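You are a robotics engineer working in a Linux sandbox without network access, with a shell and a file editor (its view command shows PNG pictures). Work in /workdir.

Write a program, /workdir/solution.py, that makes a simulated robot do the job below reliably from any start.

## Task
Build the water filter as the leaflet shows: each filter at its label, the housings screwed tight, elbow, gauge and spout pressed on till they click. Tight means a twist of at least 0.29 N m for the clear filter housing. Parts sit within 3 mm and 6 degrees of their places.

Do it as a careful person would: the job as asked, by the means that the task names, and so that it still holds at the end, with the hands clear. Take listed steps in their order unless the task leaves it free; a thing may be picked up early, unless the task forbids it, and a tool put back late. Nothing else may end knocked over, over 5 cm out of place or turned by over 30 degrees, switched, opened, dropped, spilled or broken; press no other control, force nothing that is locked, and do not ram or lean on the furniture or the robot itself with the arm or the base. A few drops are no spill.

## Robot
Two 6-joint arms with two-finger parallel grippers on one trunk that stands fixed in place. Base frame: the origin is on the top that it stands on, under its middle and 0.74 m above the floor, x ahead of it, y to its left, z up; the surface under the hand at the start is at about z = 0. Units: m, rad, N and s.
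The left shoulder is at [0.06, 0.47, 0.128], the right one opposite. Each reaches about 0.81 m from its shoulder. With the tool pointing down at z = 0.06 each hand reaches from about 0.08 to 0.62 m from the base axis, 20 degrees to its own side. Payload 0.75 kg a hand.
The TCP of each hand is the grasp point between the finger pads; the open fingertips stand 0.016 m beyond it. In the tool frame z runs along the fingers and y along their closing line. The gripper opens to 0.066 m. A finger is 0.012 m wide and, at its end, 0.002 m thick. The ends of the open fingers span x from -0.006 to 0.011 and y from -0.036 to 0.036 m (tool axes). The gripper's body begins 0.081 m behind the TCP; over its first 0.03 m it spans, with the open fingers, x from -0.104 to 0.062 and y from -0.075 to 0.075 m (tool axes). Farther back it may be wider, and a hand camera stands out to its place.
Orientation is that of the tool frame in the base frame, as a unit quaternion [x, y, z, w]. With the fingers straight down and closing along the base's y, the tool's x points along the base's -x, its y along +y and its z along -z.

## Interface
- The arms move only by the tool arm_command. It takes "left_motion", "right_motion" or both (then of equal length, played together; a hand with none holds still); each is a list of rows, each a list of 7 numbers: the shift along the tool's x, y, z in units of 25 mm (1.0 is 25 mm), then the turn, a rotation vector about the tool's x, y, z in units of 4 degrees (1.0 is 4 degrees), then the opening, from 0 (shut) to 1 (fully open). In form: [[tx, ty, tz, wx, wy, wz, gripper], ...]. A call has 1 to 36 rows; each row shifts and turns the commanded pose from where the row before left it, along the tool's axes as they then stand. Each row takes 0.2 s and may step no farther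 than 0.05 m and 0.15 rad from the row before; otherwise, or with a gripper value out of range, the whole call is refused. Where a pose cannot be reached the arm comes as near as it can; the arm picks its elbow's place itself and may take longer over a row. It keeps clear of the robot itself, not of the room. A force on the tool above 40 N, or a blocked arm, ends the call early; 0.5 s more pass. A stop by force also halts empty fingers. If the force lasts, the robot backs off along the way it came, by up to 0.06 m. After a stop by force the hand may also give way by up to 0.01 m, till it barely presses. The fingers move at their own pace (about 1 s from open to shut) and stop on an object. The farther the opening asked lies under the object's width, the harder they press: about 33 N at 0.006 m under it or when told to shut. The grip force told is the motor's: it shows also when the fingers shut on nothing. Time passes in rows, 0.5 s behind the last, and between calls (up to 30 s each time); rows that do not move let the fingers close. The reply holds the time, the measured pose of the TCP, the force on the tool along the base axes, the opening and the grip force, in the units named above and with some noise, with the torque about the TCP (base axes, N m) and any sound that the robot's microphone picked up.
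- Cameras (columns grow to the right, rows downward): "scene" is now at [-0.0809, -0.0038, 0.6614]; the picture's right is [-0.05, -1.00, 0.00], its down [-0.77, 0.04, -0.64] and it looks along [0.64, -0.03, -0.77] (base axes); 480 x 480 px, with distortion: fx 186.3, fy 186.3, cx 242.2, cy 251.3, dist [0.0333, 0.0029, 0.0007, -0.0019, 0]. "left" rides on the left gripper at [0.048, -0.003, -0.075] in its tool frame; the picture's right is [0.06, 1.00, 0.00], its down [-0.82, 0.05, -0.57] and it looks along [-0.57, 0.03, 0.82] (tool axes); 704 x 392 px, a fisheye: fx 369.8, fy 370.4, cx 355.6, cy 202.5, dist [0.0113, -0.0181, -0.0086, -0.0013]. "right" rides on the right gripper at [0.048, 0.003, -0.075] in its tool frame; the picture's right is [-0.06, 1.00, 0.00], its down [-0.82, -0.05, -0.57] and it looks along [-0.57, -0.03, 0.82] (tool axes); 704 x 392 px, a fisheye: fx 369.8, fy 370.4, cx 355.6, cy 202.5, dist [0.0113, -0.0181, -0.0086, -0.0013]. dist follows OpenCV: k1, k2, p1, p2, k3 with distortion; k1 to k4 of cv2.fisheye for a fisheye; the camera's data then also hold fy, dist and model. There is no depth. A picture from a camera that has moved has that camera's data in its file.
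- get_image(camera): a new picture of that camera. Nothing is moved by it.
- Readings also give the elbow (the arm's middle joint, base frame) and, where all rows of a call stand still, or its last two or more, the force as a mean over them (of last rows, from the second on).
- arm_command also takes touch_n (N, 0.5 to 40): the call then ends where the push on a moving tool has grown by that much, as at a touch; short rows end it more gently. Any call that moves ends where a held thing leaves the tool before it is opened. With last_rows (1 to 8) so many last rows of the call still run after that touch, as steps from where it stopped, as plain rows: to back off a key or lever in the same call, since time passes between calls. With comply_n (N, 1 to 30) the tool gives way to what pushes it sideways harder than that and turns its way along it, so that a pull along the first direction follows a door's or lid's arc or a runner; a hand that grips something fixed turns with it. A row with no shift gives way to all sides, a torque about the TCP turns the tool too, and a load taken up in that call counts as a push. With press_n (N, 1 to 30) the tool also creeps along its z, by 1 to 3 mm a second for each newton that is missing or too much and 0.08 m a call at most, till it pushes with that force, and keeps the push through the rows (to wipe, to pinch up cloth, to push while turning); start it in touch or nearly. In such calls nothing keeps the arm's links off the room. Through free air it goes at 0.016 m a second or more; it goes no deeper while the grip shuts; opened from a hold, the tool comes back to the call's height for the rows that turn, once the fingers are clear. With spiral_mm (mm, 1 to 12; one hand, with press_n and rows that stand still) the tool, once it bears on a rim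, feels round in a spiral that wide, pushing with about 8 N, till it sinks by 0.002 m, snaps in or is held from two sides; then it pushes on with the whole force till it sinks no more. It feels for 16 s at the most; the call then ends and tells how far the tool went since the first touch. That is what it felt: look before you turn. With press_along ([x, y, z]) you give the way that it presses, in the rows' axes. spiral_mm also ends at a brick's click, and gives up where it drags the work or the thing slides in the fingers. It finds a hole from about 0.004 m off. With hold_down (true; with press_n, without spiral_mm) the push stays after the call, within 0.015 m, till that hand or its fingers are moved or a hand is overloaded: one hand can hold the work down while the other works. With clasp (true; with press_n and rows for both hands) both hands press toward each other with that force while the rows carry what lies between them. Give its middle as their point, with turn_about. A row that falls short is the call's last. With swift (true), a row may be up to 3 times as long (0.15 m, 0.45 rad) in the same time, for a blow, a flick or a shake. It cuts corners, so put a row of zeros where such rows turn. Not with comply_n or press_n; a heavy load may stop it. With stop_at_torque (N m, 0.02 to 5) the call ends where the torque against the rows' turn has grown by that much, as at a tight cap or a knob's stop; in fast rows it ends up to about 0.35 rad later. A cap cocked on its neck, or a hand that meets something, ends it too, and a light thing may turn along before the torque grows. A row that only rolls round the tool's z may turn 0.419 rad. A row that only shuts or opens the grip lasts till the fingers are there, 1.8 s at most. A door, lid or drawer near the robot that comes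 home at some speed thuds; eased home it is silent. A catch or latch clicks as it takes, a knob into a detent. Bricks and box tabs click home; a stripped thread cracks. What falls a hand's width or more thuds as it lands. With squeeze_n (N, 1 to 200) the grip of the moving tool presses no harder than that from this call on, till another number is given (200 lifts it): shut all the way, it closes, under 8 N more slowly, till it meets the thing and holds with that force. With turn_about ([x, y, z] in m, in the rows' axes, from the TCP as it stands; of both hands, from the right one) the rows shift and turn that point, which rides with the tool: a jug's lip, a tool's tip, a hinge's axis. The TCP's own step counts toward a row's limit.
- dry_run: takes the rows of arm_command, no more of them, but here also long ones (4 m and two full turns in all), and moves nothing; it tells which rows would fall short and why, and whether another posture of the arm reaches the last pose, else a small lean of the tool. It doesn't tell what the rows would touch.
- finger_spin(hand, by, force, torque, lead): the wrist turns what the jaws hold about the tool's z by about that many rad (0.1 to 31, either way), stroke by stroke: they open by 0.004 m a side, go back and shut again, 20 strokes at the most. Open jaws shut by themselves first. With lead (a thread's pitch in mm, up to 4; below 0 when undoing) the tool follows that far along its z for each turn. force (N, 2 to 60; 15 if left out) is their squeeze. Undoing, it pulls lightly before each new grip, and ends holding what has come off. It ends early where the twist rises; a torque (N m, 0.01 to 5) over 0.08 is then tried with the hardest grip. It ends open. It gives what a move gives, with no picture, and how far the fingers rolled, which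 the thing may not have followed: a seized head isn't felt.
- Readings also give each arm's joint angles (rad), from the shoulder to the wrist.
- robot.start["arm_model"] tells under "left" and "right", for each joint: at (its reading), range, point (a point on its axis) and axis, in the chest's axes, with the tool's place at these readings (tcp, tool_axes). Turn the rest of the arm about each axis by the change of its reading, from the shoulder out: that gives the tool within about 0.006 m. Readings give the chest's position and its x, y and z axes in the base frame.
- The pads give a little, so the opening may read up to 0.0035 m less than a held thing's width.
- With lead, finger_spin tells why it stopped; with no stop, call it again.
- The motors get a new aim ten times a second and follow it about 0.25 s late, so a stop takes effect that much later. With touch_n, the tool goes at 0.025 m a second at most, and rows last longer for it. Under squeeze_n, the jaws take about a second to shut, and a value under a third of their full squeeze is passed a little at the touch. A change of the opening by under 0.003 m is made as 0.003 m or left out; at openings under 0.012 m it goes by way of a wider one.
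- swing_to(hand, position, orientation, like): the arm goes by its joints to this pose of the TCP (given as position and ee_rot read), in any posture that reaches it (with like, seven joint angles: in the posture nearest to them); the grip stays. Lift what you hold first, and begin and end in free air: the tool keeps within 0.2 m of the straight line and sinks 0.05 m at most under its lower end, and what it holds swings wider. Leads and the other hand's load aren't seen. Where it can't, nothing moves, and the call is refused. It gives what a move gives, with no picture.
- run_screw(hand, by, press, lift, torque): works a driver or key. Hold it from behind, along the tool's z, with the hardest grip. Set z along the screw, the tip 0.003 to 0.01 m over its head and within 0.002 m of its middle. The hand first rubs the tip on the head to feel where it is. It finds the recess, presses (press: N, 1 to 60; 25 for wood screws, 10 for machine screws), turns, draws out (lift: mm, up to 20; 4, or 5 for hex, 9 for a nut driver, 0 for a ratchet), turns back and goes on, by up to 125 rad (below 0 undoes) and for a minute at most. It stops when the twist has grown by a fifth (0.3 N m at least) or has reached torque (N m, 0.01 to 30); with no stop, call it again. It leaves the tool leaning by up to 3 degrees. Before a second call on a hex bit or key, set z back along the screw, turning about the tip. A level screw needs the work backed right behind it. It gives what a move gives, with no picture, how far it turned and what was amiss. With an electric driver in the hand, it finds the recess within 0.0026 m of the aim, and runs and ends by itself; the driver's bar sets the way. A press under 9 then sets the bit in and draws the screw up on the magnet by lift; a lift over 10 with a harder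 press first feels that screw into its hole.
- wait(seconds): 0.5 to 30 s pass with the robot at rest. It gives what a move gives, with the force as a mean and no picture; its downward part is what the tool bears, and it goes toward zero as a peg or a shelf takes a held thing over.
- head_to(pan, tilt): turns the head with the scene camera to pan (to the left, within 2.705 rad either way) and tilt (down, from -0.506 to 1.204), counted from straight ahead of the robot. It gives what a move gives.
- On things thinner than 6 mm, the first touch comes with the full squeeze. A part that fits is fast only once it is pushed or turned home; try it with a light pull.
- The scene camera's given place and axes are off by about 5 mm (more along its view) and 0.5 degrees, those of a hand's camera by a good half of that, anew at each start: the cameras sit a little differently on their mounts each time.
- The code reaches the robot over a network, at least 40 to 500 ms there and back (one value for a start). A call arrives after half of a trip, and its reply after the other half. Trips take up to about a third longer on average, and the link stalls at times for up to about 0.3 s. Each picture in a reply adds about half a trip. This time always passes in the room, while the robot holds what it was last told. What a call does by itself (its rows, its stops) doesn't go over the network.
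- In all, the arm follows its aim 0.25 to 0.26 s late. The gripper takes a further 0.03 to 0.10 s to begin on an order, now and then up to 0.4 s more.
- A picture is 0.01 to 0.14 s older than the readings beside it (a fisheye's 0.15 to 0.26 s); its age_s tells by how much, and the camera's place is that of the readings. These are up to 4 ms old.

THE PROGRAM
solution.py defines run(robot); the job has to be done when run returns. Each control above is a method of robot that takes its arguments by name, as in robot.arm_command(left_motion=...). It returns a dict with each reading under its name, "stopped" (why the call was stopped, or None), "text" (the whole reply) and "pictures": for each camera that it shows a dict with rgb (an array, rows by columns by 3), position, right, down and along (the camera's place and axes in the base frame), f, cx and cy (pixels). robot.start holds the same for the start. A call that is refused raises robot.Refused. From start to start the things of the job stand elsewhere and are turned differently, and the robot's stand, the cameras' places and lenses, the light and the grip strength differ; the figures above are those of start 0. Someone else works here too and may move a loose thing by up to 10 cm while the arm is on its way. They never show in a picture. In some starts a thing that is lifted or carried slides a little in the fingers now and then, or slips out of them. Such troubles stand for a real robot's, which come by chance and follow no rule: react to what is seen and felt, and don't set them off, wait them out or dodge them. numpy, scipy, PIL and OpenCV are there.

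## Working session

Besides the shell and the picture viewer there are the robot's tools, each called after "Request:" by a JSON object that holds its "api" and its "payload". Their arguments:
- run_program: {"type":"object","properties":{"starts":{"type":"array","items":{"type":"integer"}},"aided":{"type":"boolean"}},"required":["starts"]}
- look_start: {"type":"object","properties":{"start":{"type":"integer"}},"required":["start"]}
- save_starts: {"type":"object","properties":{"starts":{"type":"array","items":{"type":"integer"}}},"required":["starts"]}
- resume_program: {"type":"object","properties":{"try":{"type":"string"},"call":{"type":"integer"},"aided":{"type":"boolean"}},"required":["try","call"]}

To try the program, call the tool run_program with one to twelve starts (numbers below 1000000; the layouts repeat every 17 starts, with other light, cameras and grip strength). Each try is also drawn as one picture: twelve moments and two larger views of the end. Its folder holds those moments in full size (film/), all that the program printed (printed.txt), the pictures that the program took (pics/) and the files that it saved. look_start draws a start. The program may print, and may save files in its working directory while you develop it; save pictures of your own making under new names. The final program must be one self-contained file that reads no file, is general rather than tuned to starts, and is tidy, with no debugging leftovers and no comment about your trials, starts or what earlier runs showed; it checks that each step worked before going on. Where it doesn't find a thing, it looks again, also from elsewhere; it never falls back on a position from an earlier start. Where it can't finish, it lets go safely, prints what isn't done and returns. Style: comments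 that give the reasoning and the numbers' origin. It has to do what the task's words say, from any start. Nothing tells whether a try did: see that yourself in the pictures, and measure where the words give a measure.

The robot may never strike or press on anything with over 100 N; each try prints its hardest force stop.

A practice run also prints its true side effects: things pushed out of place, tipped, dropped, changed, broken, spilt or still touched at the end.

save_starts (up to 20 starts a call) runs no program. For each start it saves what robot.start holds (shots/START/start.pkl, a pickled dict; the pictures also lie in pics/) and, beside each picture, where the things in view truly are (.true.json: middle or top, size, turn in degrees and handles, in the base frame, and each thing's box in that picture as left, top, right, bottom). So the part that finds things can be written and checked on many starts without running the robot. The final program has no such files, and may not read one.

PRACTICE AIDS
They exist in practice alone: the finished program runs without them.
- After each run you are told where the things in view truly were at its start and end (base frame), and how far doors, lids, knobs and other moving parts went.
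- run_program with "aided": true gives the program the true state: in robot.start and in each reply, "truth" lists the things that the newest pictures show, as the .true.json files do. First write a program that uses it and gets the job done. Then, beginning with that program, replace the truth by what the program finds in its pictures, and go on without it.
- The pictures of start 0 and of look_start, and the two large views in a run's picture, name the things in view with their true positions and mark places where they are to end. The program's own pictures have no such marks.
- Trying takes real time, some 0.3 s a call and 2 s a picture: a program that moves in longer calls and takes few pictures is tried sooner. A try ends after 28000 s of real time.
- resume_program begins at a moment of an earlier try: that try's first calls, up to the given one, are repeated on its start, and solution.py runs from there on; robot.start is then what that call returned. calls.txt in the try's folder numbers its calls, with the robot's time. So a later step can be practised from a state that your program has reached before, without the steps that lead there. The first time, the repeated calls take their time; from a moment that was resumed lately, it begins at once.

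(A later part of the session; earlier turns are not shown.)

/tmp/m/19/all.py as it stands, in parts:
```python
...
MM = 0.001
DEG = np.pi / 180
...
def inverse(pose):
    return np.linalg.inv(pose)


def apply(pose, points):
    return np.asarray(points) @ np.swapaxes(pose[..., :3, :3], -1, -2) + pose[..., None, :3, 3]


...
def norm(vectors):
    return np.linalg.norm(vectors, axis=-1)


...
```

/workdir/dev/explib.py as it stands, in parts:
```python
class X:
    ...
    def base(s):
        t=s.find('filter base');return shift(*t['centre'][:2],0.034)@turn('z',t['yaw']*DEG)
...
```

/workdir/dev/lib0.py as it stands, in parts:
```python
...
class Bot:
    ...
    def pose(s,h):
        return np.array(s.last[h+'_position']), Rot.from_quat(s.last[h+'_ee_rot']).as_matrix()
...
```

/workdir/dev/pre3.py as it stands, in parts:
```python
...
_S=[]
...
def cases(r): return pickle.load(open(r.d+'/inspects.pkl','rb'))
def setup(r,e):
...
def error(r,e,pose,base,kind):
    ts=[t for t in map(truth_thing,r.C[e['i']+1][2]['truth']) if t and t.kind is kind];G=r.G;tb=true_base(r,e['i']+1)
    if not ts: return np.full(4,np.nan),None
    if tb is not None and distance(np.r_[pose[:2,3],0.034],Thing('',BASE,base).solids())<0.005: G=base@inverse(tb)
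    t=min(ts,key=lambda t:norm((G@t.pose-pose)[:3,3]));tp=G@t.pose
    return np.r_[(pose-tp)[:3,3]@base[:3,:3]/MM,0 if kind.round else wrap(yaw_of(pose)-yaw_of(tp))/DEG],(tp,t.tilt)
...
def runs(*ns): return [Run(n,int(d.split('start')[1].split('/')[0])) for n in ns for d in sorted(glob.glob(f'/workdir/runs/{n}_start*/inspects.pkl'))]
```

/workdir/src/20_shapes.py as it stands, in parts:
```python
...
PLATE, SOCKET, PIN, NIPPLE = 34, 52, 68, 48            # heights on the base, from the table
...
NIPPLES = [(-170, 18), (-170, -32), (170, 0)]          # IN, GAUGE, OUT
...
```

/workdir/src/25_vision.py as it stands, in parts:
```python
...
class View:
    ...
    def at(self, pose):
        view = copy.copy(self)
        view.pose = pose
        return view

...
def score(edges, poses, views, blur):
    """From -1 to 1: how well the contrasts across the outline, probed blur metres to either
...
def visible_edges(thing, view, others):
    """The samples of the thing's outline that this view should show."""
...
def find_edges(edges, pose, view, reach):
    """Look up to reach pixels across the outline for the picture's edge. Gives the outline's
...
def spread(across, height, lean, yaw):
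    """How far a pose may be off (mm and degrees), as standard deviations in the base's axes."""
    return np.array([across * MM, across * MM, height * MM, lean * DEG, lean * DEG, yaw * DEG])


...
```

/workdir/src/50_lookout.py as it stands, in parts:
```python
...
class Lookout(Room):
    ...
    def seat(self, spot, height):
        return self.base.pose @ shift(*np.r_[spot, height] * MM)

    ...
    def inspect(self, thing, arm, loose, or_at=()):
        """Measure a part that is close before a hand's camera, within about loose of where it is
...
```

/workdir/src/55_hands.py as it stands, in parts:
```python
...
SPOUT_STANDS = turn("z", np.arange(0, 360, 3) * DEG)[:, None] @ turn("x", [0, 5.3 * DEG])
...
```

```bash
cd /workdir && cat src/60_job.py; cat dev/t_all.py build.sh
```

```text
# ------------------------------------------------------------------ the job

LEAD = 3 * MM / (2 * np.pi)                            # of the housings' thread, for each radian
THREAD, HOME = 47, 38                                  # a housing's foot on the thread, and on its ring
TIGHT = 0.29                                           # N m, from the task
FRICTION = 0.08                                        # N m: the most that the wrist's own adds to that
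TRIES = 8
# How a ring may come to lie on its socket: tilted (degrees), its low side off the socket's wall
# and off the plate (mm).
RING_LIES = AROUND[:, None] @ [
    shift((26 + out) * MM, 0, up * MM) @ turn("y", tilt * DEG) @ shift(-26 * MM)
    for tilt, out, up in lattice(range(0, 29, 7), range(0, 13, 4), range(0, 19, 6)) if tilt + up < 29
] @ inverse(AROUND)[:, None]


class Job(Hands):
    """The leaflet's steps. Each goes on from how things stand, so it can be tried again."""

    def askew(self, thing):
        return 0.0 if thing.kind.round else yaw_of(self.on_base(thing))

    def check(self, thing, spot, height):
        """A part has to sit within 3 mm and 6 degrees; the pictures tell it to about 0.5 mm."""
        pose = self.on_base(thing)
        off = max(norm(pose[:2, 3] / MM - spot), pose[2, 3] / MM - height)
        LOG("  check", thing.name, pose[:3, 3] / MM - [*spot, height], "lean %.1f" % (lean_of(pose) / DEG))  #DEV
        return off < 2.5 and lean_of(pose) < 5 * DEG

    def seat_ring(self, ring, spot):
        """The finger inside the ring can't pass the socket, so the ring is let go just over it.
        It mostly sticks on the way down, tilted; then the open fingers push it home."""
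        ring.home = spot, PLATE + 6
        for _ in range(5):
            if ring in self.mounted:
                across_slope = np.abs(AROUND[:, :3, 0] @ self.on_base(ring)[:3, 2])
                arm = self.reach_over(ring, (*spot, SOCKET + 6), 50.5 * MM, 15 * across_slope)
                down = (PLATE + 3) * MM - apply(inverse(self.base.pose) @ arm.tool, [TIPS])[0, 2]
                arm.creep(shift(z=down) @ arm.tool, TIPS, 2 * MM, step=6 * MM, firm=14)
                arm.line(shift(z=20 * MM) @ arm.tool, 7 * MM)
            else:
                arm = self.deliver(ring, [PIN + 3, SOCKET + 2], SOCKET + 2)
            self.release(arm)
            ring.pose = self.seat(spot, PLATE)
            self.inspect(ring, arm, spread(2, 6, 10, 1), [self.seat(*ring.home)])
            if self.check(ring, spot, PLATE):
                return
            if norm(self.on_base(ring)[:2, 3] / MM - spot) > 8:
                self.mounted.discard(ring)
        raise Trouble("the ring doesn't lie flat round its socket")

    def seat_filter(self, thing, spot):
        thing.home = spot, SOCKET
        if thing not in self.mounted or not self.check(thing, *thing.home):
            self.mounted.discard(thing)
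            arm = self.deliver(thing, [PIN + 4], SOCKET)
            self.release(arm)
            self.inspect(thing, arm, IN_HAND / 2)
        if not self.check(thing, *thing.home):
            raise Trouble("the filter doesn't sit on its pin")

    def screw_on(self, housing, spot):
        """Three turns clockwise take a housing from the thread's start down to its ring."""
        housing.home = spot, THREAD
        if housing not in self.mounted:
            self.release(self.deliver(housing, [SOCKET + 105, SOCKET + 4], THREAD))
        housing.pose = self.seat(spot, np.clip(self.on_base(housing)[2, 3] / MM, HOME, THREAD))
        arm, grip, stroke = self.plan_turn(housing, -6 * np.pi)
        self.grasp(arm, housing, grip, stroke)
        start, axis = arm.tool, housing.place
        to_go = np.clip(self.on_base(housing)[2, 3] / MM - HOME, 0, THREAD - HOME) * MM / LEAD
        tight = False
        for turned in np.arange(0, to_go + 4 * np.pi, -stroke):
            if turned:
                arm.jaws(OPEN)
                arm.follow(arm.arc(axis, -stroke)[1:])
                arm.creep(shift(z=-LEAD * min(turned, to_go)) @ start, height=3 * MM)
            tight = self.turn_down(arm, axis, stroke, to_go - turned - 1.5)    # 0.7 mm to spare
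            LOG("  stroke %.1f of %.1f" % (turned - stroke, to_go), (arm.tool - start)[:3, 3] / MM)  #DEV
            if tight:
                break
        self.release(arm)
        housing.pose = self.seat(spot, HOME)
        self.inspect(housing, arm, spread(1, 3, 1, 1), [self.seat(*housing.home)])
        if not (self.check(housing, spot, HOME) and tight):
            raise Trouble("the housing isn't down tight on its ring")
        collar = put(shift(*np.r_[spot, HOME] * MM), COLLAR)          # stands in for the hidden socket
        self.base.kind.edges = np.vstack([self.base.kind.edges, collar])

    @staticmethod
    def turn_down(arm, axis, stroke, free):
        """One stroke; beyond the angle that is surely free it goes by quarter radians, to feel the
        twist. (A stop on torque comes late and then turns back.) Gives whether it got well over tight.
        The squeeze is so light that the fingers slip before the thread is harmed."""
        path = arm.arc(axis, stroke)
        quarters = np.maximum(np.linspace(0, -stroke, len(path))[1:] - free, 0) // 0.25
        squeeze = 14
        arm.jaws(0, squeeze_n=squeeze)
        for piece in np.split(path[1:], np.flatnonzero(np.diff(quarters)) + 1):
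            arm.play([arm.bearing_down(q, axis, 5) for q in piece], 2, squeeze_n=squeeze)
            twist = arm.twist()
            LOG("    twist %.2f" % twist, len(piece), squeeze, arm.reading("wrist_force"), arm.reading("moment") * 100, arm.reading("gripper_force"))  #DEV
            if twist > TIGHT + 2 * FRICTION:
                break
            squeeze += 4 * bool(twist > 3 * FRICTION)
        arm.play(piece[-1:])
        return twist > TIGHT + 2 * FRICTION

    def press_on(self, fitting, spot):
        """A fitting turns on its nipple until it has clicked, and not after. So it is pressed in
        the grip that has turned it right; if that slips, the shut fingers press on its top."""
        fitting.home = spot, PLATE + 2
        for _ in range(8):
            if self.link.clicked and abs(self.askew(fitting)) < 4.5 * DEG:
                return
            arm = self.take_and_turn(fitting)
            if abs(self.askew(fitting)) < 3 * DEG:
                self.press(arm, fitting.place, (16 if fitting.kind is SPOUT else 5) * MM)
            self.let_go(arm, fitting)
            if not self.link.clicked and fitting.kind is not SPOUT and abs(self.askew(fitting)) < 3.5 * DEG:
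                arm = self.reach_over(fitting, (*spot, PLATE + fitting.kind.height / MM + 4), 0)
                self.press(arm, fitting.place, 12 * MM)
                self.let_go(arm, fitting)
        raise Trouble(f"the {fitting.name} didn't click on straight")

    def let_go(self, arm, fitting):
        self.release(arm)
        if fitting.kind is SPOUT:
            self.watch(arm, fitting, fitting.place)
        seated = self.seat(fitting.home[0], PLATE) @ turn("z", self.askew(fitting))
        self.inspect(fitting, arm, LET_GO, [seated])

    def take_and_turn(self, fitting):
        """Put a fitting on its nipple or take hold of it there, and turn it as nearly right as
        this grip allows. One that has clicked on askew is pulled off first. Gives the arm."""
        if fitting in self.mounted:
            arm, grip, stroke = self.plan_turn(fitting, -self.askew(fitting))
            self.grasp(arm, fitting, grip, stroke)
            if self.link.clicked and abs(self.askew(fitting)) > 4.5 * DEG:
                arm.line(shift(z=1.4 * LIFT) @ arm.tool, 4 * MM)
                if self.link.clicked:
                    raise Trouble(f"the {fitting.name} doesn't come off")
                self.mounted.discard(fitting)
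        if fitting not in self.mounted:
            arm, stroke = self.deliver(fitting, [NIPPLE + 4], PLATE + 2), 0
        for again in range(4):
            if abs(stroke) > 1.5 * DEG and not self.link.clicked:
                arm.follow(arm.arc(fitting.place, stroke)[1:], 2)
            if fitting.kind is SPOUT and not again:
                drawn_back = arm.solids(arm.joints_near(arm.tool @ BACK))
                self.watch(self.other(arm), fitting, fitting.place, drawn_back)
            self.inspect(fitting, arm, IN_HAND)
            stroke = -self.askew(fitting)
            if not 1.5 * DEG < abs(stroke) < 10 * DEG:
                break
        return arm

    def recover(self):
        """After a trouble: keep what is carried, let go of the rest, and find what is astray."""
        for arm in self.arms:
            thing = arm.held
            loose = thing and thing not in self.mounted
            if loose and abs(arm.reading("finger_gap") - thing.kind.widths[arm.grip[0]]) < 3 * MM:
                self.astray.discard(thing)
                arm.line(shift(z=LIFT) @ arm.tool, 7 * MM)
            elif thing or arm.gap < OPEN:
                if loose:
                    self.astray.add(thing)
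                arm.jaws(min(arm.reading("finger_gap") + 10 * MM, OPEN))
                self.release(arm)
        while self.astray:
            self.find_again(self.astray.pop())

    def steps(self):
        yield "find base, trays and leaflet", self.overview, ()
        yield "calibrate the arms", self.calibrate, ()
        yield "find the parts", self.survey, ()
        for name, step, things in (("ring", self.seat_ring, self.rings),
                                   ("filter", self.seat_filter, self.filters),
                                   ("housing", self.screw_on, self.housings)):
            for number, (thing, spot) in enumerate(zip(things, SOCKETS), 1):
                yield f"{name} {number}", step, (thing, spot)
        for fitting, spot in zip(self.fittings, NIPPLES):
            yield fitting.name, self.press_on, (fitting, spot)

    def attempt(self, name, step, arguments):
        self.link.clicked = False
        for arm in self.arms:
            arm.shunned = []
        for _ in range(TRIES):
            LOG("STEP", name, _)  #DEV
            try:
                self.recover()
                step(*arguments)
                return True
            except Trouble as trouble:
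                print(f"{name}: {trouble}")
                LOG("TROUBLE", trouble)  #DEV
                for arm in self.arms:
                    arm.shunned.append(arm.goal)
        return False

    def withdraw(self):
        """Put back what is still held, and take the hands clear."""
        for arm in sorted(self.arms, key=lambda arm: not arm.held):
            try:
                if arm.held and arm.held not in self.mounted:
                    self.set_down(arm, arm.held.stood)
                elif arm.gap < OPEN:
                    self.release(arm)
                self.park(arm)
            except Trouble as trouble:
                print(f"withdrawing: {trouble}")


def run(robot):
    job = Job(robot)
    steps = job.steps()
    for step in steps:
        if not job.attempt(*step):
            print("Not done:", ", ".join(name for name, _, _ in (step, *steps)))
            break
    else:
        print("The water filter is built.")
    job.withdraw()
def run(robot):
    job=Job(DEVROBOT(robot));fails=0
    try:
        for k,step in enumerate(job.steps()):
            if not job.attempt(*step):
                LOG('FAILED',step[0]);fails+=1
                if k<3 or fails>1: break
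                job.astray.clear();job.withdraw()
                if any(a.held for a in job.arms): break
            if k==1: LOG([a.errors*1000 for a in job.arms])
            DEVSTATE(job,step[0])
        job.withdraw();LOG('END',fails)
    except Exception: LOG(traceback.format_exc())
    finally: DEVSAVE()
#!/bin/bash
# build.sh dev [tail.py] | final
cd /workdir
if [ "$1" = final ]; then cat src/*.py | grep -v '#DEV' > ${2:-solution.py}
else cat src/*.py dev/devlib.py $2 > ${3:-solution.py}; fi
```

```bash
cd /workdir && cat dev/devlib.py dev/ed.py dev/mall.sh dev/mkres.py; ls dev runs | head -150; cat /tmp/ev.sh
```

```text
import pickle, time as _time, traceback
np.set_printoptions(precision=1, suppress=True, linewidth=200)
_OUT=[None]; _CALLS=[]; _LAST={}; _ALL={}
def LOG(*a):
    if _OUT[0] is None: _OUT[0]=open('out.txt','w')
    print('[%d %.0fs]'%(len(_CALLS)-1,_LAST.get('time',0)),*a,file=_OUT[0],flush=True)
_STD=('time','left_','right_','chest','head pan','left joints allow','right joints allow','taken','stops so far')
def truth_thing(t):
    KINDS={'base':BASE,'ring':RING,'sediment':FILTER,'carbon':FILTER,'resin':FILTER,'housing':HOUSING,'elbow':ELBOW,'gauge':GAUGE,'spout':SPOUT,'leaflet':LEAFLET,'grey tray':LEFT_TRAY}
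    n=[k for k in KINDS if k in t['name']]
    if not n: return None
    n=n[0];K=KINDS[n]
    if 'pose' in t: T=Thing(n,K if n!='grey tray' or t['pose'][1,3]>0 else RIGHT_TRAY,t['pose']);T.tilt=0;return T
    R=turn('z',t['yaw']*DEG);h=t['size'][2]
    off={'base':(0,0.012),'elbow':(0.008,0),'spout':(0,0.0325)}.get(n,(0,0))
    if n=='spout': R=R@turn('x',t['tilt']*DEG)
    if n in('leaflet','grey tray'): R=R@turn('z',np.pi/2)
    if n=='grey tray' and t['size'][0]<0.21: K=RIGHT_TRAY
    T=Thing(n,K,shift(*t['centre'])@R@shift(*off,-h/2));T.tilt=t['tilt'];return T
def SEEN(msg,thing,share=None,base=None):
    ts=[t for t in map(truth_thing,_LAST.get('truth',[])) if t and t.kind is thing.kind]
    if msg=='calibrated' and ts: _ALL['gauge']=thing.pose@inverse(ts[0].pose)
    G=_ALL.get('gauge',np.eye(4));tb=[t for t in map(truth_thing,_LAST.get('truth',[])) if t and t.kind is BASE]
    if base and distance(np.r_[thing.place[:2],PLATE*MM],base.solids())<5*MM:
        thing=Thing(thing.name,thing.kind,inverse(base.pose)@thing.pose);msg+=' onbase'
        if tb: G=inverse(tb[0].pose)
    for t in ts: t.pose=G@t.pose
    o='%s %s %s'%(msg,thing.name,'' if share is None else '%.2f'%share)
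    if thing.pose is not None:
        o+=' at %s lean %.1f'%(thing.place/MM,lean_of(thing.pose)/DEG)+('' if thing.kind.round else ' yaw %.1f'%(yaw_of(thing.pose)/DEG))
        if ts:
            t=min(ts,key=lambda t:norm(t.place-thing.place))
            o+=' ERR %s'%((thing.place-t.place)/MM)+('' if thing.kind.round else ' %.1f'%(wrap(yaw_of(thing.pose)-yaw_of(t.pose))/DEG))+(' tilt %s'%t.tilt if t.tilt else '')+(' '+t.name if t.kind is FILTER else '')
    LOG(o)
def _light(reply):
    r=dict(reply)
    if r.get('pictures'): r['pictures']={c:{k:v for k,v in p.items() if k!='rgb'} for c,p in r['pictures'].items()}
    return r
class DEVROBOT:
    def __init__(s,robot):
        s.robot=robot;s.start=robot.start;s.Refused=robot.Refused;_CALLS.append(('start',{},_light(robot.start),_time.time()));_LAST.update(_light(robot.start))
    def __getattr__(s,name):
        def f(**args):
            try: reply=getattr(s.robot,name)(**args)
            except s.Refused as e:
                _CALLS.append((name,args,str(e),_time.time()));raise
            _CALLS.append((name,args,_light(reply),_time.time()));_LAST.update(_light(reply))
            extra=[l for l in reply['text'].split('\n') if l and not l.startswith(_STD)]
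            if extra or reply['stopped']: LOG('  >>',name,{k:v for k,v in args.items() if 'motion' not in k},extra,reply['stopped'] if not extra else '')
            if len(_CALLS)%50==0: DEVSAVE()
            return reply
        return f
def DEVSAVE():
    pickle.dump(_CALLS,open('calls.pkl','wb'))

_STATES={}
def DEVSTATE(job,name):
    T=job.things
    _STATES[name]=dict(call=len(_CALLS)-1,poses=[t.pose for t in T],mounted=[T.index(t) for t in job.mounted],filters=[T.index(t) for t in job.filters],arms=[(a.errors,a.slack,a.gap) for a in job.arms],labels=job.labels)
    pickle.dump(_STATES,open('states.pkl','wb'))
import glob
def sub(n,a,b):
    p=n if '/' in n else glob.glob(f'/workdir/src/{n}*')[0]
    s=open(p).read();assert s.count(a)==1,(p,s.count(a),a);open(p,'w').write(s.replace(a,b))
def between(n,a,b,new):
    p=n if '/' in n else glob.glob(f'/workdir/src/{n}*')[0]
    s=open(p).read();i=s.index(a);j=s.index(b,i) if b else len(s);open(p,'w').write(s[:i]+new+s[j:])
#!/bin/bash
export OMP_NUM_THREADS=1 OPENBLAS_NUM_THREADS=1 TAIL=${TAIL:-/workdir/dev/t_all.py}
cd /workdir; printf '%s\n' "$@" | xargs -P2 -I{} sh -c 'python3 dev/m.py {} 2>&1 | uniq -c | sed "s,np.float64,," | cut -c7-140 > /tmp/m/r{}.txt'; for s in "$@"; do cat /tmp/m/r$s.txt; done
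# mkres.py run start call tail.py : solution.py whose RESTORE(robot) gives the job as it stood after that call
import sys,os,pickle,glob,copy,subprocess,numpy as np
from PIL import Image
n,st,N=sys.argv[1],int(sys.argv[2]),int(sys.argv[3]);d=f'/workdir/runs/{n}_start{st}';f=d+f'/res{N}.txt'
if not os.path.exists(f):
    C=pickle.load(open(d+'/calls.pkl','rb'))
    F=sorted((f for f in glob.glob(d+'/pics/*.png') if not f.split('/')[-1].startswith('000')),key=lambda f:int(f.split('/')[-1].split('_')[0]));P=[i for i,c in enumerate(C) if c[0]=='get_image']
    class Stop(BaseException): pass
    class Rob:
        class Refused(Exception): pass
        start=C[0][2];i=0
        def __getattr__(s,name):
            def f(**a):
                if s.i==N: raise Stop
                s.i+=1;c=C[s.i];assert c[0]==name,(s.i,name)
                if isinstance(c[2],str): raise s.Refused(c[2])
                r=copy.deepcopy(c[2])
                if name=='get_image': r['pictures'][a['camera']]['rgb']=np.array(Image.open(F[P.index(s.i)]))[...,:3]
                return r
            return f
    os.makedirs('/tmp/rp/x',exist_ok=True);os.chdir('/tmp/rp/x');g={};exec(compile(open(d+'/solution.py').read(),d+'/solution.py','exec'),g);J=[];old=g['Job'].__init__
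    def init(s,r): old(s,r);J.append(s)
    g['Job'].__init__=init;g['print']=lambda *a,**k:print(*a,**k) if 'file' in k else None
    try: g['run'](Rob())
    except Stop: pass
    j=J[0];T=j.things;L=lambda x:None if x is None else np.array(x).tolist()
    S=dict(poses=[L(t.pose) for t in T],home=[t.home for t in T],stood=[L(t.stood) for t in T],mounted=[T.index(t) for t in j.mounted],filters=[T.index(t) for t in j.filters],labels=L(j.labels),clicked=j.link.clicked,
      arms=[(L(a.errors),L(a.slack),float(a.gap),T.index(a.held) if a.held else None,L(a.hold),L(a.grip)) for a in j.arms],collars=L(j.base.kind.edges[len(j.base.kind.edges)-len(g['COLLAR'])*sum(h in j.mounted and h.place[2]<0.041 for h in j.housings):]),
      start={'arm_model':C[0][2]['arm_model'],'pictures':{c:{k:L(p[k]) for k in('position','right','down','along')} for c,p in C[0][2]['pictures'].items()}})
    open(f,'w').write(repr(S))
os.chdir('/workdir');open('/tmp/tail.py','w').write('_S='+open(f).read()+'''
def RESTORE(robot):
    r=DEVROBOT(robot);r.start={**robot.start,**_S['start']};j=Job(r);T=j.things;A=lambda x:None if x is None else np.array(x)
    for t,p,h,s in zip(T,_S['poses'],_S['home'],_S['stood']): t.pose,t.home,t.stood=A(p),h,A(s)
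    j.mounted={T[k] for k in _S['mounted']};j.filters=[T[k] for k in _S['filters']];j.labels=A(_S['labels']);j.unseen=[];j.link.clicked=_S['clicked']
    BASE.edges=np.vstack([BASE.edges,np.reshape(_S['collars'],(-1,14))])
    for a,(e,s,g,h,H,G) in zip(j.arms,_S['arms']): a.errors,a.slack,a.gap,a.held,a.hold,a.grip=A(e),A(s),g,None if h is None else T[h],A(H),G and tuple(G)
    return j
'''+open(sys.argv[4]).read());subprocess.run(['./build.sh','dev','/tmp/tail.py'])
dev:
a1.py
a2.py
a3.py
a4.py
a5.py
a6.py
b1.py
b2.py
b3.py
c1.py
c2.py
c3.py
c4.py
c5.py
c6.py
c7.py
cal.pkl
cals.py
crop.py
ctx.sh
devlib.py
dims.py
e1.py
e2.py
e3.py
e4.py
e5.py
e6.py
e7.py
e8.py
e9.py
ed.py
explib.py
f1.py
fit0.py
fit1.py
g1.py
g2.py
h1.py
h2.py
i1.py
i2.py
i3.py
i4.py
i5.py
j1.py
j2.py
j3.py
kin.py
layouts.py
lib0.py
m.py
mall.sh
mkres.py
mock.py
mont.py
out.sh
p1.py
pre.py
pre2.py
pre3.py
r1.py
replay.py
res0.pkl
res1.pkl
s1.py
step.sh
t_all.py
t_survey.py
v1.py
vis0.py

runs:
002_start13
003_start13
004_start13
005_start11
005_start15
005_start6
006_start11
007_start11
008_start11
009_start11
010_start11
011_start11
012_start11
013_start11
014_start11
015_start11
016_start11
017_start11
017_start15
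017_start6
018_start0
018_start1
018_start10
018_start12
018_start14
018_start2
018_start3
018_start4
018_start5
018_start7
018_start8
018_start9
019_start0
019_start11
019_start3
019_start6
020_start18
020_start19
020_start21
020_start22
020_start24
020_start25
020_start26
020_start27
020_start29
020_start30
020_start31
020_start33
cd /workdir
run(){ ev="$1"; shift; echo "== $ev"; EV="$ev" nice -n 19 dev/mall.sh "$@"; }
run "[('slip','ring',1),('slide','sediment',0.015),('slide','housing',0.022),('slide','spout',0.02)]" 17 18
run "[('slip','ring',0.22),('move','carbon',(0.0,0.07,0),0.25),('slip','elbow',0.3),('slide','gauge',0.006)]" 19 20
run "[('slip','ring',0.13),('slip','housing',0.27),('slip','gauge',0.2),('move','spout',(0,-0.04,0),0.25)]" 21 22
run "[('move','base',(0.03,0.04,0),0.07),('move','housing',(0,-0.06,0),0.25),('slip','resin',0.3)]" 23 24
```

```bash
cd /workdir && cat dev/i1.py dev/i2.py dev/replay.py dev/step.sh; wc -l dev/mock*.py
```

```text
exec(open('/workdir/dev/pre3.py').read())
for f in('55_hands','60_job'): exec(open(f'/workdir/src/{f}.py').read())
rows={};t0=time.time();n=0
for r in runs(*sys.argv[1].split(',')):
    for e in cases(r):
        if len(sys.argv)>2 and e['name'] not in sys.argv[2]: continue
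        w,t,a=setup(r,e);_S.clear();n+=1
        loose,alt=e['loose'],e.get('alt',[])
        if t.kind is RING and t in w.mounted: alt=w.seat(min(SOCKETS,key=lambda s:norm(w.on_base(t)[:2,3]/MM-s)),PLATE)@RING_LIES
        if t.kind is SPOUT and t in w.mounted and a.held is not t: alt=w.seat(NIPPLES[2],PLATE+1)@SPOUT_STANDS
        try: Hands.inspect_load(w,a,loose) if e['caller']=='inspect_load' else w.inspect(t,a,loose,alt)
        except Trouble as x: print(r.st,e['i'],x,'%.2f'%_S[-1][1] if _S else '',error(r,e,t.pose,w.base.pose,t.kind)[0]);continue
        err,tr=error(r,e,t.pose,w.base.pose,t.kind)
        if tr is None: continue
        key=t.name,'held' if a.held is t else 'base' if t in w.mounted else 'tray';rows.setdefault(key,[]).append(np.r_[_S[-1][1]*100,err])
        if key[1]!='tray' and (norm(err[:2])>2.2+tr[1]*t.kind.height*17.5*(0.5 if t.kind is not SPOUT else 2) or abs(err[2])>2.5+2*(t.kind is SPOUT) or abs(err[3])>3) or abs(err[3])>5: print(r.st,e['i'],*key,e['caller'],'%.2f'%_S[-1][1],err,'tilt',tr[1])
for k,v in sorted(rows.items()):
    v=np.array(v);print(*k,len(v),'share',np.percentile(v[:,0],[0,5,50]).round(),'mean',np.median(v[:,1:],0),'sd',v[:,1:].std(0))
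print('%.2f s each'%((time.time()-t0)/n))
exec(open('/workdir/dev/pre3.py').read())
for f in('55_hands','60_job'): exec(open(f'/workdir/src/{f}.py').read())
ims=[];R={};Z=os.environ.get('Z')
for s in sys.argv[1:]:
    n,st,i=s.split(':');r=R.setdefault((n,st),Run(n,int(st)));e=min(cases(r),key=lambda e:abs(e['i']-int(i)));w,t,a=setup(r,e);V=[];f0=fit
    def fit(sub,views,*x,**k):
        o=f0(sub,views,*x,**k);V[:]=[v.at(p) for v,p in zip(views,o.cameras)];return o
    loose,alt=e['loose'],e.get('alt',[])
    if t.kind is RING and t in w.mounted: alt=w.seat(min(SOCKETS,key=lambda s:norm(w.on_base(t)[:2,3]/MM-s)),PLATE)@RING_LIES
    if t.kind is SPOUT and t in w.mounted and a.held is not t: alt=w.seat(NIPPLES[2],PLATE+1)@SPOUT_STANDS
    try: Hands.inspect_load(w,a,loose) if e['caller']=='inspect_load' else w.inspect(t,a,loose,alt)
    except Trouble as x: print(x)
    fit=f0;print(s,'%.2f'%_S[-1][1],error(r,e,t.pose,w.base.pose,t.kind)[0])
    for v in V:
        if Z=='c':
            p=v.project(apply(t.pose,[[0,0,-.012],[0,0,.056]]));c=p.mean(0);h=max(norm(p[1]-p[0])/2,35);ims.append(draw(v,[t],w.things,280/(2*h),(c[0]-h,c[1]-h,c[0]+h,c[1]+h)))
        else: ims.append(draw(v,[t],w.things,1.,(0,0,704,392)) if not Z else draw(v,[t],w.things,size=350))
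sheet(ims,5 if Z=='c' else 4 if Z else 2)
# replay.py run start : runs that try's own program on its recorded replies, dumps the state before each inspect
import sys,os,pickle,glob,copy,numpy as np
from PIL import Image
n,st=sys.argv[1],int(sys.argv[2]);d=f'/workdir/runs/{n}_start{st}';C=pickle.load(open(d+'/calls.pkl','rb'))
F=sorted((f for f in glob.glob(d+'/pics/*.png') if not f.split('/')[-1].startswith('000')),key=lambda f:int(f.split('/')[-1].split('_')[0]));P=[i for i,c in enumerate(C) if c[0]=='get_image']
class Rob:
    class Refused(Exception): pass
    start=C[0][2];i=0
    def __getattr__(s,name):
        def f(**a):
            s.i+=1;c=C[s.i];assert c[0]==name,(s.i,name)
            if isinstance(c[2],str): raise s.Refused(c[2])
            r=copy.deepcopy(c[2])
            if name=='get_image': r['pictures'][a['camera']]['rgb']=np.array(Image.open(F[P.index(s.i)]))[...,:3]
            return r
        return f
os.makedirs(f'/tmp/rp/{n}_{st}',exist_ok=True);os.chdir(f'/tmp/rp/{n}_{st}');g={};exec(compile(open(d+'/solution.py').read(),d+'/solution.py','exec'),g);D=[];rob=Rob();old=g['Lookout'].inspect
def inspect(s,thing,arm,loose,*a,**k):
    T=s.things;e=dict(i=rob.i,thing=T.index(thing),arm=s.arms.index(arm),loose=loose,poses=[t.pose for t in T],mounted=[T.index(t) for t in s.mounted],edges=s.base.kind.edges,
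        arms=[(x.errors,T.index(x.held) if x.held else None,x.hold,x.grip) for x in s.arms],caller=sys._getframe(1).f_code.co_name,name=thing.name,alt=list(a[0]) if a else []);D.append(e)
    try: return old(s,thing,arm,loose,*a,**k)
    finally: e['result']=thing.pose,s.base.pose;e['j']=rob.i
g['Lookout'].inspect=inspect;g['print']=lambda *a,**k:print(*a,**k) if 'file' in k else None
g['run'](rob);pickle.dump(D,open(d+'/inspects.pkl','wb'));print(n,st,len(D),rob.i,len(C)-1)
#!/bin/bash
# step.sh run_start from to [exclude] [width]
sed -n "/$2/,/$3/p" /workdir/runs/${1%_*}_start${1#*_}/out.txt | grep -v "${4:-zzz}" | sed 's/  */ /g; s/\[ /[/g; s/ \]/]/g' | cut -c1-${5:-130}
188 dev/mock.py
```

```bash
cd /workdir && cat dev/pre3.py; cat > dev/i6.py <<'E'
exec(open('/workdir/dev/pre3.py').read())
for f in('55_hands','60_job'): exec(open(f'/workdir/src/{f}.py').read())
f0=fit
for r in runs(*sys.argv[1].split(',')):
    for e in cases(r):
        if e['name']!='spout': continue
        w,t,a=setup(r,e);_S.clear();V=[];O=[]
        if t not in w.mounted: continue
        def fit(sub,views,*x,**k):
            o=f0(sub,views,*x,**k);V[:]=[v.at(p) for v,p in zip(views,o.cameras)];O[:]=[o,t.pose];return o
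        loose=spread(0.8,1,3,4);alt=w.seat(NIPPLES[2],PLATE+1)@SPOUT_STANDS
        t.pose=t.pose.copy();t.pose[:3,3]=w.seat(NIPPLES[2],PLATE+1)[:3,3];e0=error(r,e,t.pose,w.base.pose,t.kind)[0]
        try: w.inspect(t,a,loose,alt)
        except Trouble as x:
            print(x,end=' ')
            if 'base' in str(x): print();continue
        t.pose=O[1];err,tr=error(r,e,t.pose,w.base.pose,t.kind);s=''
        for v in V:
            E=visible_edges(t,v,w.things);E=E[E[:,2]>0.13];E=E[E[:,1]<-0.003]
            c=apply(inverse(t.pose),[v.pose[:3,3]])[0]-[0,0,.15]
            if len(E):
                _,_,_,off,fo=find_edges(E,t.pose,v,3);s+=' | %d/%d sc %.2f az %.0f el %.0f'%((fo&(abs(off)<1.2)).sum(),len(E),score(E,t.pose[None],[v],1.5*MM)[0],np.arctan2(c[0],-c[1])/DEG,np.arctan2(c[2],norm(c[:2]))/DEG)
        print(r.st,e['i'],e['caller'][:6],'%.2f'%_S[-1][1],'was %.0f'%e0[3],err,'sd %.1f'%(O[0].covariance[5,5]**.5/DEG),s)
E
export OMP_NUM_THREADS=1 OPENBLAS_NUM_THREADS=1; time python3 dev/i6.py 020 | sed 's/  */ /g'
```

```text
exec(open('/workdir/dev/pre2.py').read());np.set_printoptions(precision=1)
_S=[]
def SEEN(msg,thing,share=None,base=None): _S.append((msg,share))
def cases(r): return pickle.load(open(r.d+'/inspects.pkl','rb'))
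def setup(r,e):
    w=r.w;T=w.things
    for c in r.C[1:e['i']+1]:
        if isinstance(c[2],dict): w.link.state.update(c[2])
    for t,p in zip(T,e['poses']): t.pose=p
    w.mounted={T[k] for k in e['mounted']};BASE.edges=np.vstack([BASE0,e['edges'][len(BASE0):]])
    for a,(E,h,H,g) in zip(w.arms,e['arms']): a.errors,a.held,a.hold,a.grip=E,None if h is None else T[h],H,g
    def get(camera):
        i=[i for i in range(e['i']+1,e['j']+1) if r.C[i][0]=='get_image' and r.C[i][1]['camera']==camera][0];rep=copy.deepcopy(r.C[i][2]);rep['pictures'][camera]['rgb']=r.rgb(i);return rep
    r.r.get_image=get
    for a in w.arms: a.sees=lambda p:e['j']-e['i']>1
    return w,T[e['thing']],w.arms[e['arm']]
def true_base(r,i):
    """the true base, its yaw refined from where the seated parts end"""
    B=lambda i:[t for t in map(truth_thing,r.C[i][2].get('truth',[])) if t and t.kind is BASE]
    if not hasattr(r,'fix'):
        seen={}
        for c in r.C[-60:]:
            for t in map(truth_thing,c[2].get('truth',[])):
                if t: seen[t.name,tuple((t.place[:2]/0.04).round())]=t
        b=[t for t in seen.values() if t.kind is BASE][-1].pose;A=[[1,0,0],[0,1,0],[0,0,57]];y=[0,0,0];P=np.array(SOCKETS+NIPPLES)
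        for t in seen.values():
            p=(inverse(b)@t.pose)[:3,3]/MM;k=norm(p[:2]-P).argmin()
            if t.kind in(HOUSING,ELBOW,GAUGE) and norm(p[:2]-P[k])<3 and p[2]<39: A+=[[1,0,-P[k,1]],[0,1,P[k,0]]];y+=list(p[:2]-P[k])
        x=np.linalg.lstsq(np.array(A,float),np.array(y),rcond=None)[0];r.fix=b,b@shift(*x[:2]*MM)@turn('z',x[2])
    b=B(i)
    if not b: return None
    return r.fix[1] if norm(b[0].place-r.fix[0][:3,3])<0.0015 else b[0].pose
def error(r,e,pose,base,kind):
    ts=[t for t in map(truth_thing,r.C[e['i']+1][2]['truth']) if t and t.kind is kind];G=r.G;tb=true_base(r,e['i']+1)
    if not ts: return np.full(4,np.nan),None
    if tb is not None and distance(np.r_[pose[:2,3],0.034],Thing('',BASE,base).solids())<0.005: G=base@inverse(tb)
    t=min(ts,key=lambda t:norm((G@t.pose-pose)[:3,3]));tp=G@t.pose
    return np.r_[(pose-tp)[:3,3]@base[:3,:3]/MM,0 if kind.round else wrap(yaw_of(pose)-yaw_of(tp))/DEG],(tp,t.tilt)
BASE0=BASE.edges
def runs(*ns): return [Run(n,int(d.split('start')[1].split('/')[0])) for n in ns for d in sorted(glob.glob(f'/workdir/runs/{n}_start*/inspects.pkl'))]
18 774 take_a 0.57 was 1 [-4.5 -1.2 -0.1 1. ] sd 4.0 
18 785 let_go 0.77 was 1 [-0.2 -0.5 0.9 0.1] sd 0.4 | 40/53 sc 0.54 az 86 el 55
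19 711 take_a 0.54 was -2 [ -1.4 -3.7 -20.3 -2.2] sd 4.0 
19 716 let_go 0.75 was -1 [-0.1 0.6 -1.4 -0.6] sd 0.3 | 38/50 sc 0.55 az 28 el 57
19 720 come_t 0.73 was -1 [-0.5 0.4 -3.1 1.2] sd 2.4 | 21/31 sc 0.61 az 72 el -9
19 729 take_a 0.62 was 19 [-1.8 -0.7 0.6 3.4] sd 3.9 
19 734 let_go 0.49 was 19 [-3.7 1.6 -1.1 41.2] sd 0.2 | 20/35 sc 0.48 az -8 el 51
19 737 come_t 0.75 was 41 [-2. 2. -2.2 0.7] sd 0.2 | 52/54 sc 0.86 az -139 el -31 | 38/54 sc 0.55 az 42 el 51
19 745 take_a 0.71 was 38 [-4.3 1.4 -1.6 37.9] sd 4.0 
19 747 take_a 0.63 was 37 [-2.6 0.8 -1.3 37.7] sd 4.0 
the base isn't where it was 
22 671 take_a 0.80 was -0 [ 3.9 -2.1 0.1 -105.5] sd 4.0 
22 682 let_go 0.69 was 3 [-1.4 0.7 0.7 -0. ] sd 0.3 | 35/49 sc 0.68 az 25 el 49
24 774 take_a 0.67 was 1 [ -0.4 1.9 -2.4 -97.6] sd 3.9 
the base isn't where it was 
the base isn't where it was 
24 791 come_t 0.73 was 4 [ 5.2 1.3 -1.3 -0.1] sd 0.2 | 39/50 sc 0.66 az -143 el -27
24 802 take_a 0.48 was 5 [-4. -3.5 -1.1 39. ] sd 3.9 
24 807 let_go 0.70 was 4 [ 0. -0.8 -1.8 1.4] sd 0.3 | 47/58 sc 0.43 az -155 el 26
24 811 come_t 0.55 was -0 [-1.6 -3.1 -3.9 2.6] sd 0.6 | 32/57 sc 0.32 az -55 el 40
24 820 take_a 0.49 was -12 [ 1.9 1.2 -0.6 -41.8] sd 3.8 
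24 822 take_a 0.75 was -12 [ 0.7 -0.1 1.6 174.7] sd 4.0 
the base isn't where it was 
the base isn't where it was 
25 822 come_t 0.65 was -2 [ 1. -2.7 0.9 0.4] sd 0.3 | 34/47 sc 0.53 az 151 el -27
25 829 take_a 0.55 was -7 [ 5.8 -3.5 -3.2 -7.1] sd 4.0 
25 834 let_go 0.80 was -22 [ 1.4 -0.7 -1.4 0.3] sd 0.3 | 42/54 sc 0.60 az 150 el 60
25 838 come_t 0.67 was 0 [ 3.1 -0.6 0. -1.3] sd 1.1 | 6/13 sc 0.20 az 93 el -23
25 846 take_a 0.77 was 3 [ 2.3 -1.6 1. 62.6] sd 4.0 
25 848 take_a 0.76 was 3 [ 1.9 -1.5 0.9 -66.7] sd 0.5 | 1/4 sc -0.24 az 163 el -42
25 860 let_go 0.71 was 1 [ 0.4 -0.5 -0. 0.1] sd 0.3 | 41/58 sc 0.63 az 98 el 60
the base isn't where it was 
26 786 come_t 0.75 was 1 [-1.1 -0.5 0.5 0.8] sd 3.9 | 1/1 sc 0.87 az 77 el -22
26 797 take_a 0.64 was 1 [ 0.3 -0. -1.8 1.5] sd 4.0 
26 810 let_go 0.69 was 0 [-1. -0.1 1.9 0.9] sd 0.3 | 34/51 sc 0.54 az 28 el 46
27 799 take_a 0.68 was -2 [ 0.9 -3.4 -2.5 0.5] sd 0.4 | 40/43 sc 0.73 az 15 el 46
27 805 let_go 0.71 was -9 [0.5 0.3 0.2 0.1] sd 0.2 | 36/44 sc 0.49 az -167 el 11 | 25/39 sc 0.69 az 9 el 56
27 810 come_t 0.73 was -0 [ 1.3 -1. 1.3 1.5] sd 0.4 | 25/31 sc 0.56 az 119 el -25
27 820 take_a 0.66 was -3 [ 2.3 -1.4 -2.5 -14.6] sd 4.0 
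27 832 let_go 0.63 was -3 [ 2.3 1. -0.1 1. ] sd 0.3 | 41/57 sc 0.53 az 119 el 63
30 1312 take_a 0.62 was 1 [ -3.4 -1.5 1.9 -59.2] sd 4.0 
30 1322 let_go 0.80 was 0 [ 0.5 -1.5 0.8 -1. ] sd 0.2 | 41/51 sc 0.52 az 156 el 65
31 1097 take_a 0.70 was 0 [ 1.8 -1.9 1.1 0. ] sd 4.0 
31 1108 let_go 0.69 was 1 [ 0.2 -0.3 0.6 -1.2] sd 0.3 | 40/58 sc 0.50 az 105 el 60
33 706 take_a 0.66 was -4 [ 3.8 -8.8 -2.7 -115.1] sd 0.2 | 11/11 sc 0.82 az -171 el -41
33 711 let_go 0.71 was -5 [ 2.9 -4.1 -1. -1.2] sd 0.3 | 37/51 sc 0.56 az 29 el 54
33 715 come_t 0.66 was -1 [ 5.2 -4.7 -1.7 -103.7] sd 3.9 
33 731 take_a 0.61 was -1 [ 3.7 -2.1 -1.5 -0.3] sd 4.0 
33 742 let_go 0.66 was -1 [-1.2 -2. -0. -1.5] sd 0.2 | 35/43 sc 0.64 az 13 el 52
33 746 come_t 0.80 was -2 [-0.4 -2.5 1.2 -1.6] sd 1.9 | 1/1 sc -0.12 az 75 el -23
33 753 take_a 0.83 was -0 [ 5.2 -2.1 1. -0.6] sd 4.0 
33 755 take_a 0.83 was 1 [ 3.9 -1.6 0.8 -34.4] sd 4.0 
33 767 let_go 0.69 was -0 [-0.7 -0.8 -0.4 -0.8] sd 0.3 | 38/52 sc 0.52 az 33 el 52
33 771 come_t 0.71 was 7 [ 5. -1.8 -1.1 7.6] sd 4.0 
33 778 take_a 0.66 was 7 [ 3. -1. -1.5 7.3] sd 3.9 
33 780 take_a 0.65 was 7 [ 2.7 -1.4 -1.4 8. ] sd 3.9 
33 791 let_go 0.74 was 6 [-0.2 -0. 0.6 -0.1] sd 0.3 | 42/52 sc 0.52 az 30 el 48
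real	0m16.586s
user	0m15.460s
sys	0m0.931s
```

```bash
cd /workdir && export OMP_NUM_THREADS=1 OPENBLAS_NUM_THREADS=1; cat dev/r1.py; python3 dev/r1.py 020 | sed 's/  */ /g' | cut -c1-220
```

```text
import re,glob,sys
for d in sorted(glob.glob(f'/workdir/runs/{sys.argv[1]}_start*')):
    o=None
    for l in open(d+'/out.txt'):
        l=re.sub(r'\s+',' ',l).replace('[ ','[').replace(' ]',']')
        if 'STEP ring' in l and l.split()[-1]=='0':
            if o: print(o[:330])
            o=d[-2:]+' r'+l.split()[-2]
        if 'STEP filter' in l: print(o[:330]);break
        if not o: continue
        if 'plan ring' in l: o+=' g'+l.split()[6]
        if 'station' in l and 'station 7' not in l: last=l.split('miss')[1]
        if 'check ring' in l:
            m=re.search(r'\[(\S+) (\S+) (\S+)\] lean (\S+)',l);o+=(' m'+last.strip() if last else '')+' |%.1f z%s l%.0f'%((float(m[1])**2+float(m[2])**2)**.5,m[3],float(m[4]));last=''
18 r1 g6 m[-1.7 -0.8 1.2] |0.6 z11.2 l23 |0.1 z9.8 l18 |0.6 z0.3 l0
18 r2 g6 m[-0.3 0.4 0.1] |0.5 z0.1 l0
18 r3 g7 m[0.5 -0.1 -1.2] |0.4 z10.4 l19 |0.6 z9.6 l15 |0.4 z0.5 l1
19 r1 g6 m[0.3 0.1 -1.3] |1.0 z0.3 l0
19 r2 g6 m[-0.1 0.3 1.] |0.6 z0.8 l1
19 r3 g7 m[-0.3 0.1 -0.3] |0.3 z0.5 l0
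21 r1 g6 m[0.2 -0.7 0.6] |0.9 z8. l13 |0.6 z0.8 l2
21 r2 g6 m[4.1 0.2 -0.5] |1.8 z12.1 l25 |1.8 z11.8 l25 |2.0 z11.9 l25 |0.6 z10.9 l22 |0.7 z10.8 l22 |0.8 z11.7 l24 |0.5 z11.4 l23 |1.0 z11.7 l24 |0.9 z12. l24 |0.5 z11.2 l22 |0.4 z10.6 l22 |0.4 z10.7 l22 |0.9 z10.9 l23 |
21 r3 g6 m[-0. -0.6 -0.1] |0.4 z0.4 l0
22 r1 g6 m[-0. 0.4 -0.1] |0.6 z0.4 l1
22 r2 g6 m[-0.1 -0.3 -1.2] |0.8 z0.5 l1
22 r3 g6 m[0.1 0.2 0.3] |0.4 z0.2 l0
24 r1 g6 m[0. -0. 1.1] |0.4 z9.5 l13 |0.9 z0.1 l1
24 r2 g1 g6 g7 g6 m[-0.2 -0.3 1.] |0.8 z0.3 l0
24 r3 g6 m[0.4 0.2 0.8] |0.0 z10.7 l16 |0.6 z0.4 l1
25 r1 g6 m[-0.7 0.1 -0.7] |0.3 z9.6 l14 |1.0 z0.3 l1
25 r2 g6 m[-0.2 0. -0.] |0.8 z11.1 l23 |0.5 z8.9 l16 |0.8 z0.3 l1
25 r3 g6 m[0.6 -0.2 -0.3] |0.5 z0.6 l0
26 r1 g6 m[1.9 2.2 -0.5] |0.9 z11.1 l23 |1.3 z12.1 l24 |0.1 z10.3 l17 |0.5 z10.9 l21 |0.4 z0.5 l0
26 r2 g6 m[0.3 0.7 1.6] |0.4 z10.9 l22 |0.9 z11.4 l23 |0.7 z11.5 l23 |0.3 z10.3 l18 |0.3 z0.3 l1
26 r3 g6 m[0.1 0.4 0.2] |0.2 z0.2 l0
27 r1 g6 m[-0.9 -0.4 1.6] |0.6 z10.1 l21 |0.6 z10.5 l21 |0.3 z0.5 l0
27 r2 g6 m[-0.3 0.1 -0.1] |0.6 z0.5 l1
27 r3 g6 m[-0. 0.5 -0.9] |0.1 z9.3 l15 |0.4 z9.1 l16 |0.8 z0.7 l0
29 r1 g6 m[-0.2 0.5 0.1] |0.8 z0.4 l1
29 r2 g6 m[0.6 0.4 -22.1] |3.9 z7.7 l10 |0.1 z-1.3 l2
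29 r3 g6 m[2. -0.4 0.2] |0.5 z11.2 l23 |5.6 z12.3 l26 |5.7 z12.2 l26 |6.4 z12.4 l25 |5.2 z8.4 l14 |0.8 z4.5 l18 |8.1 z12.3 l26
30 r1 g6 m[0.9 -0.1 0.1] |0.5 z8.6 l16 |1.2 z-0.2 l2
30 r2 g6 m[0.8 0.8 -23.7] |2.3 z2.8 l9 |2.2 z0.2 l3
30 r3 g6 m[0.4 -0.5 -0.6] |0.8 z0.1 l1
31 r1 g6 m[-0.2 0.7 0.2] |0.8 z0.5 l0
31 r2 g6 m[0.8 -0.4 -0.3] |2.6 z12.2 l25 |3.9 z12.3 l26 |5.1 z12.4 l26 |5.1 z12.4 l25 |5.6 z12.4 l26 |5.8 z12.2 l25 |0.9 z4.7 l5 |0.9 z2.5 l14 |1.0 z2.3 l10 |1.7 z-1.5 l5
31 r3 g1 m[-0.5 -0.5 -0.9] |0.8 z0.8 l1
33 r1 g6 m[0.4 -0.4 0.2] |0.5 z0.5 l1
33 r2 g6 m[-0.2 -0.1 0.3] |0.4 z9.6 l16 |0.8 z0.1 l1
33 r3 g6 m[0.4 0.3 -0.8] |0.6 z0.6 l1
```

```bash
cd /workdir && for s in 18 22 26 30 31 33; do awk '/STEP housing/{printf "\n%s %s: ", $4,$5} /twist/{printf "%s ", $4} /stroke [0-9]/{printf "| "}' runs/020_start$s/out.txt | sed 's/0\././g' | awk '{n=NF; s=""; for(i=(n>16?n-15:1);i<=n;i++) s=s" "$i; print s}'; done
```

```text
 .06 | .04 | .05 | .05 .05 .08 .08 .03 .05 .17 .11 .52 |
 .07 | .09 | .08 | .06 .05 .09 .07 .02 .05 .10 .40 .50 |
 .07 | .04 | .06 | .06 .01 .08 .03 .05 .08 .05 .37 .50 |

 .10 | .03 | .07 | .05 .04 .02 .08 .02 .08 .06 .30 .78 |
 .09 | .04 | .05 | .04 .06 .07 .06 .01 .08 .29 .44 .81 |
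 | .09 | .04 | .05 .06 .09 .08 .03 .04 .11 .12 .36 .46 |

 | .03 | .04 | .07 .04 .02 .05 .06 .10 .09 .22 .43 .58 |
 .05 | .07 | .03 | .06 .06 .08 .04 .06 .11 .08 .45 .61 |
 .04 | .04 | .04 | .04 .04 .04 .06 .06 .03 .21 .53 | |

 .09 | .05 | .07 .07 .06 .08 .05 .08 .06 .45 .20 .44 .54 |
 housing 2:
 housing 2:
 housing 2:
 housing 2:
 2: .09 | .04 | .08 | .07 .02 .03 .05 .11 .06 .35 .52 |
 .03 | .06 | .03 | .08 .05 .06 .06 .11 .08 .20 .32 .66 |

 .08 | .09 | .07 | .10 .07 .07 .12 .05 .09 .11 .41 .57 |
 housing 2:
 | .04 | .11 | .04 .05 .07 .06 .05 .05 .07 .29 .37 .55 |
 3: .07 | .07 | .09 | .06 .07 .08 .08 .06 .06 .15 .45 |

 .06 | .06 | .04 | .05 .07 .08 .07 .07 .02 .13 .38 .46 |
 2: .06 | .02 | .04 | .04 .09 .09 .05 .01 .05 .17 .56 |
 housing 3:
 -.01 -.00 .02 -.03 .15 .29 .35 .25 | .04 .27 .38 .51 | | |
```

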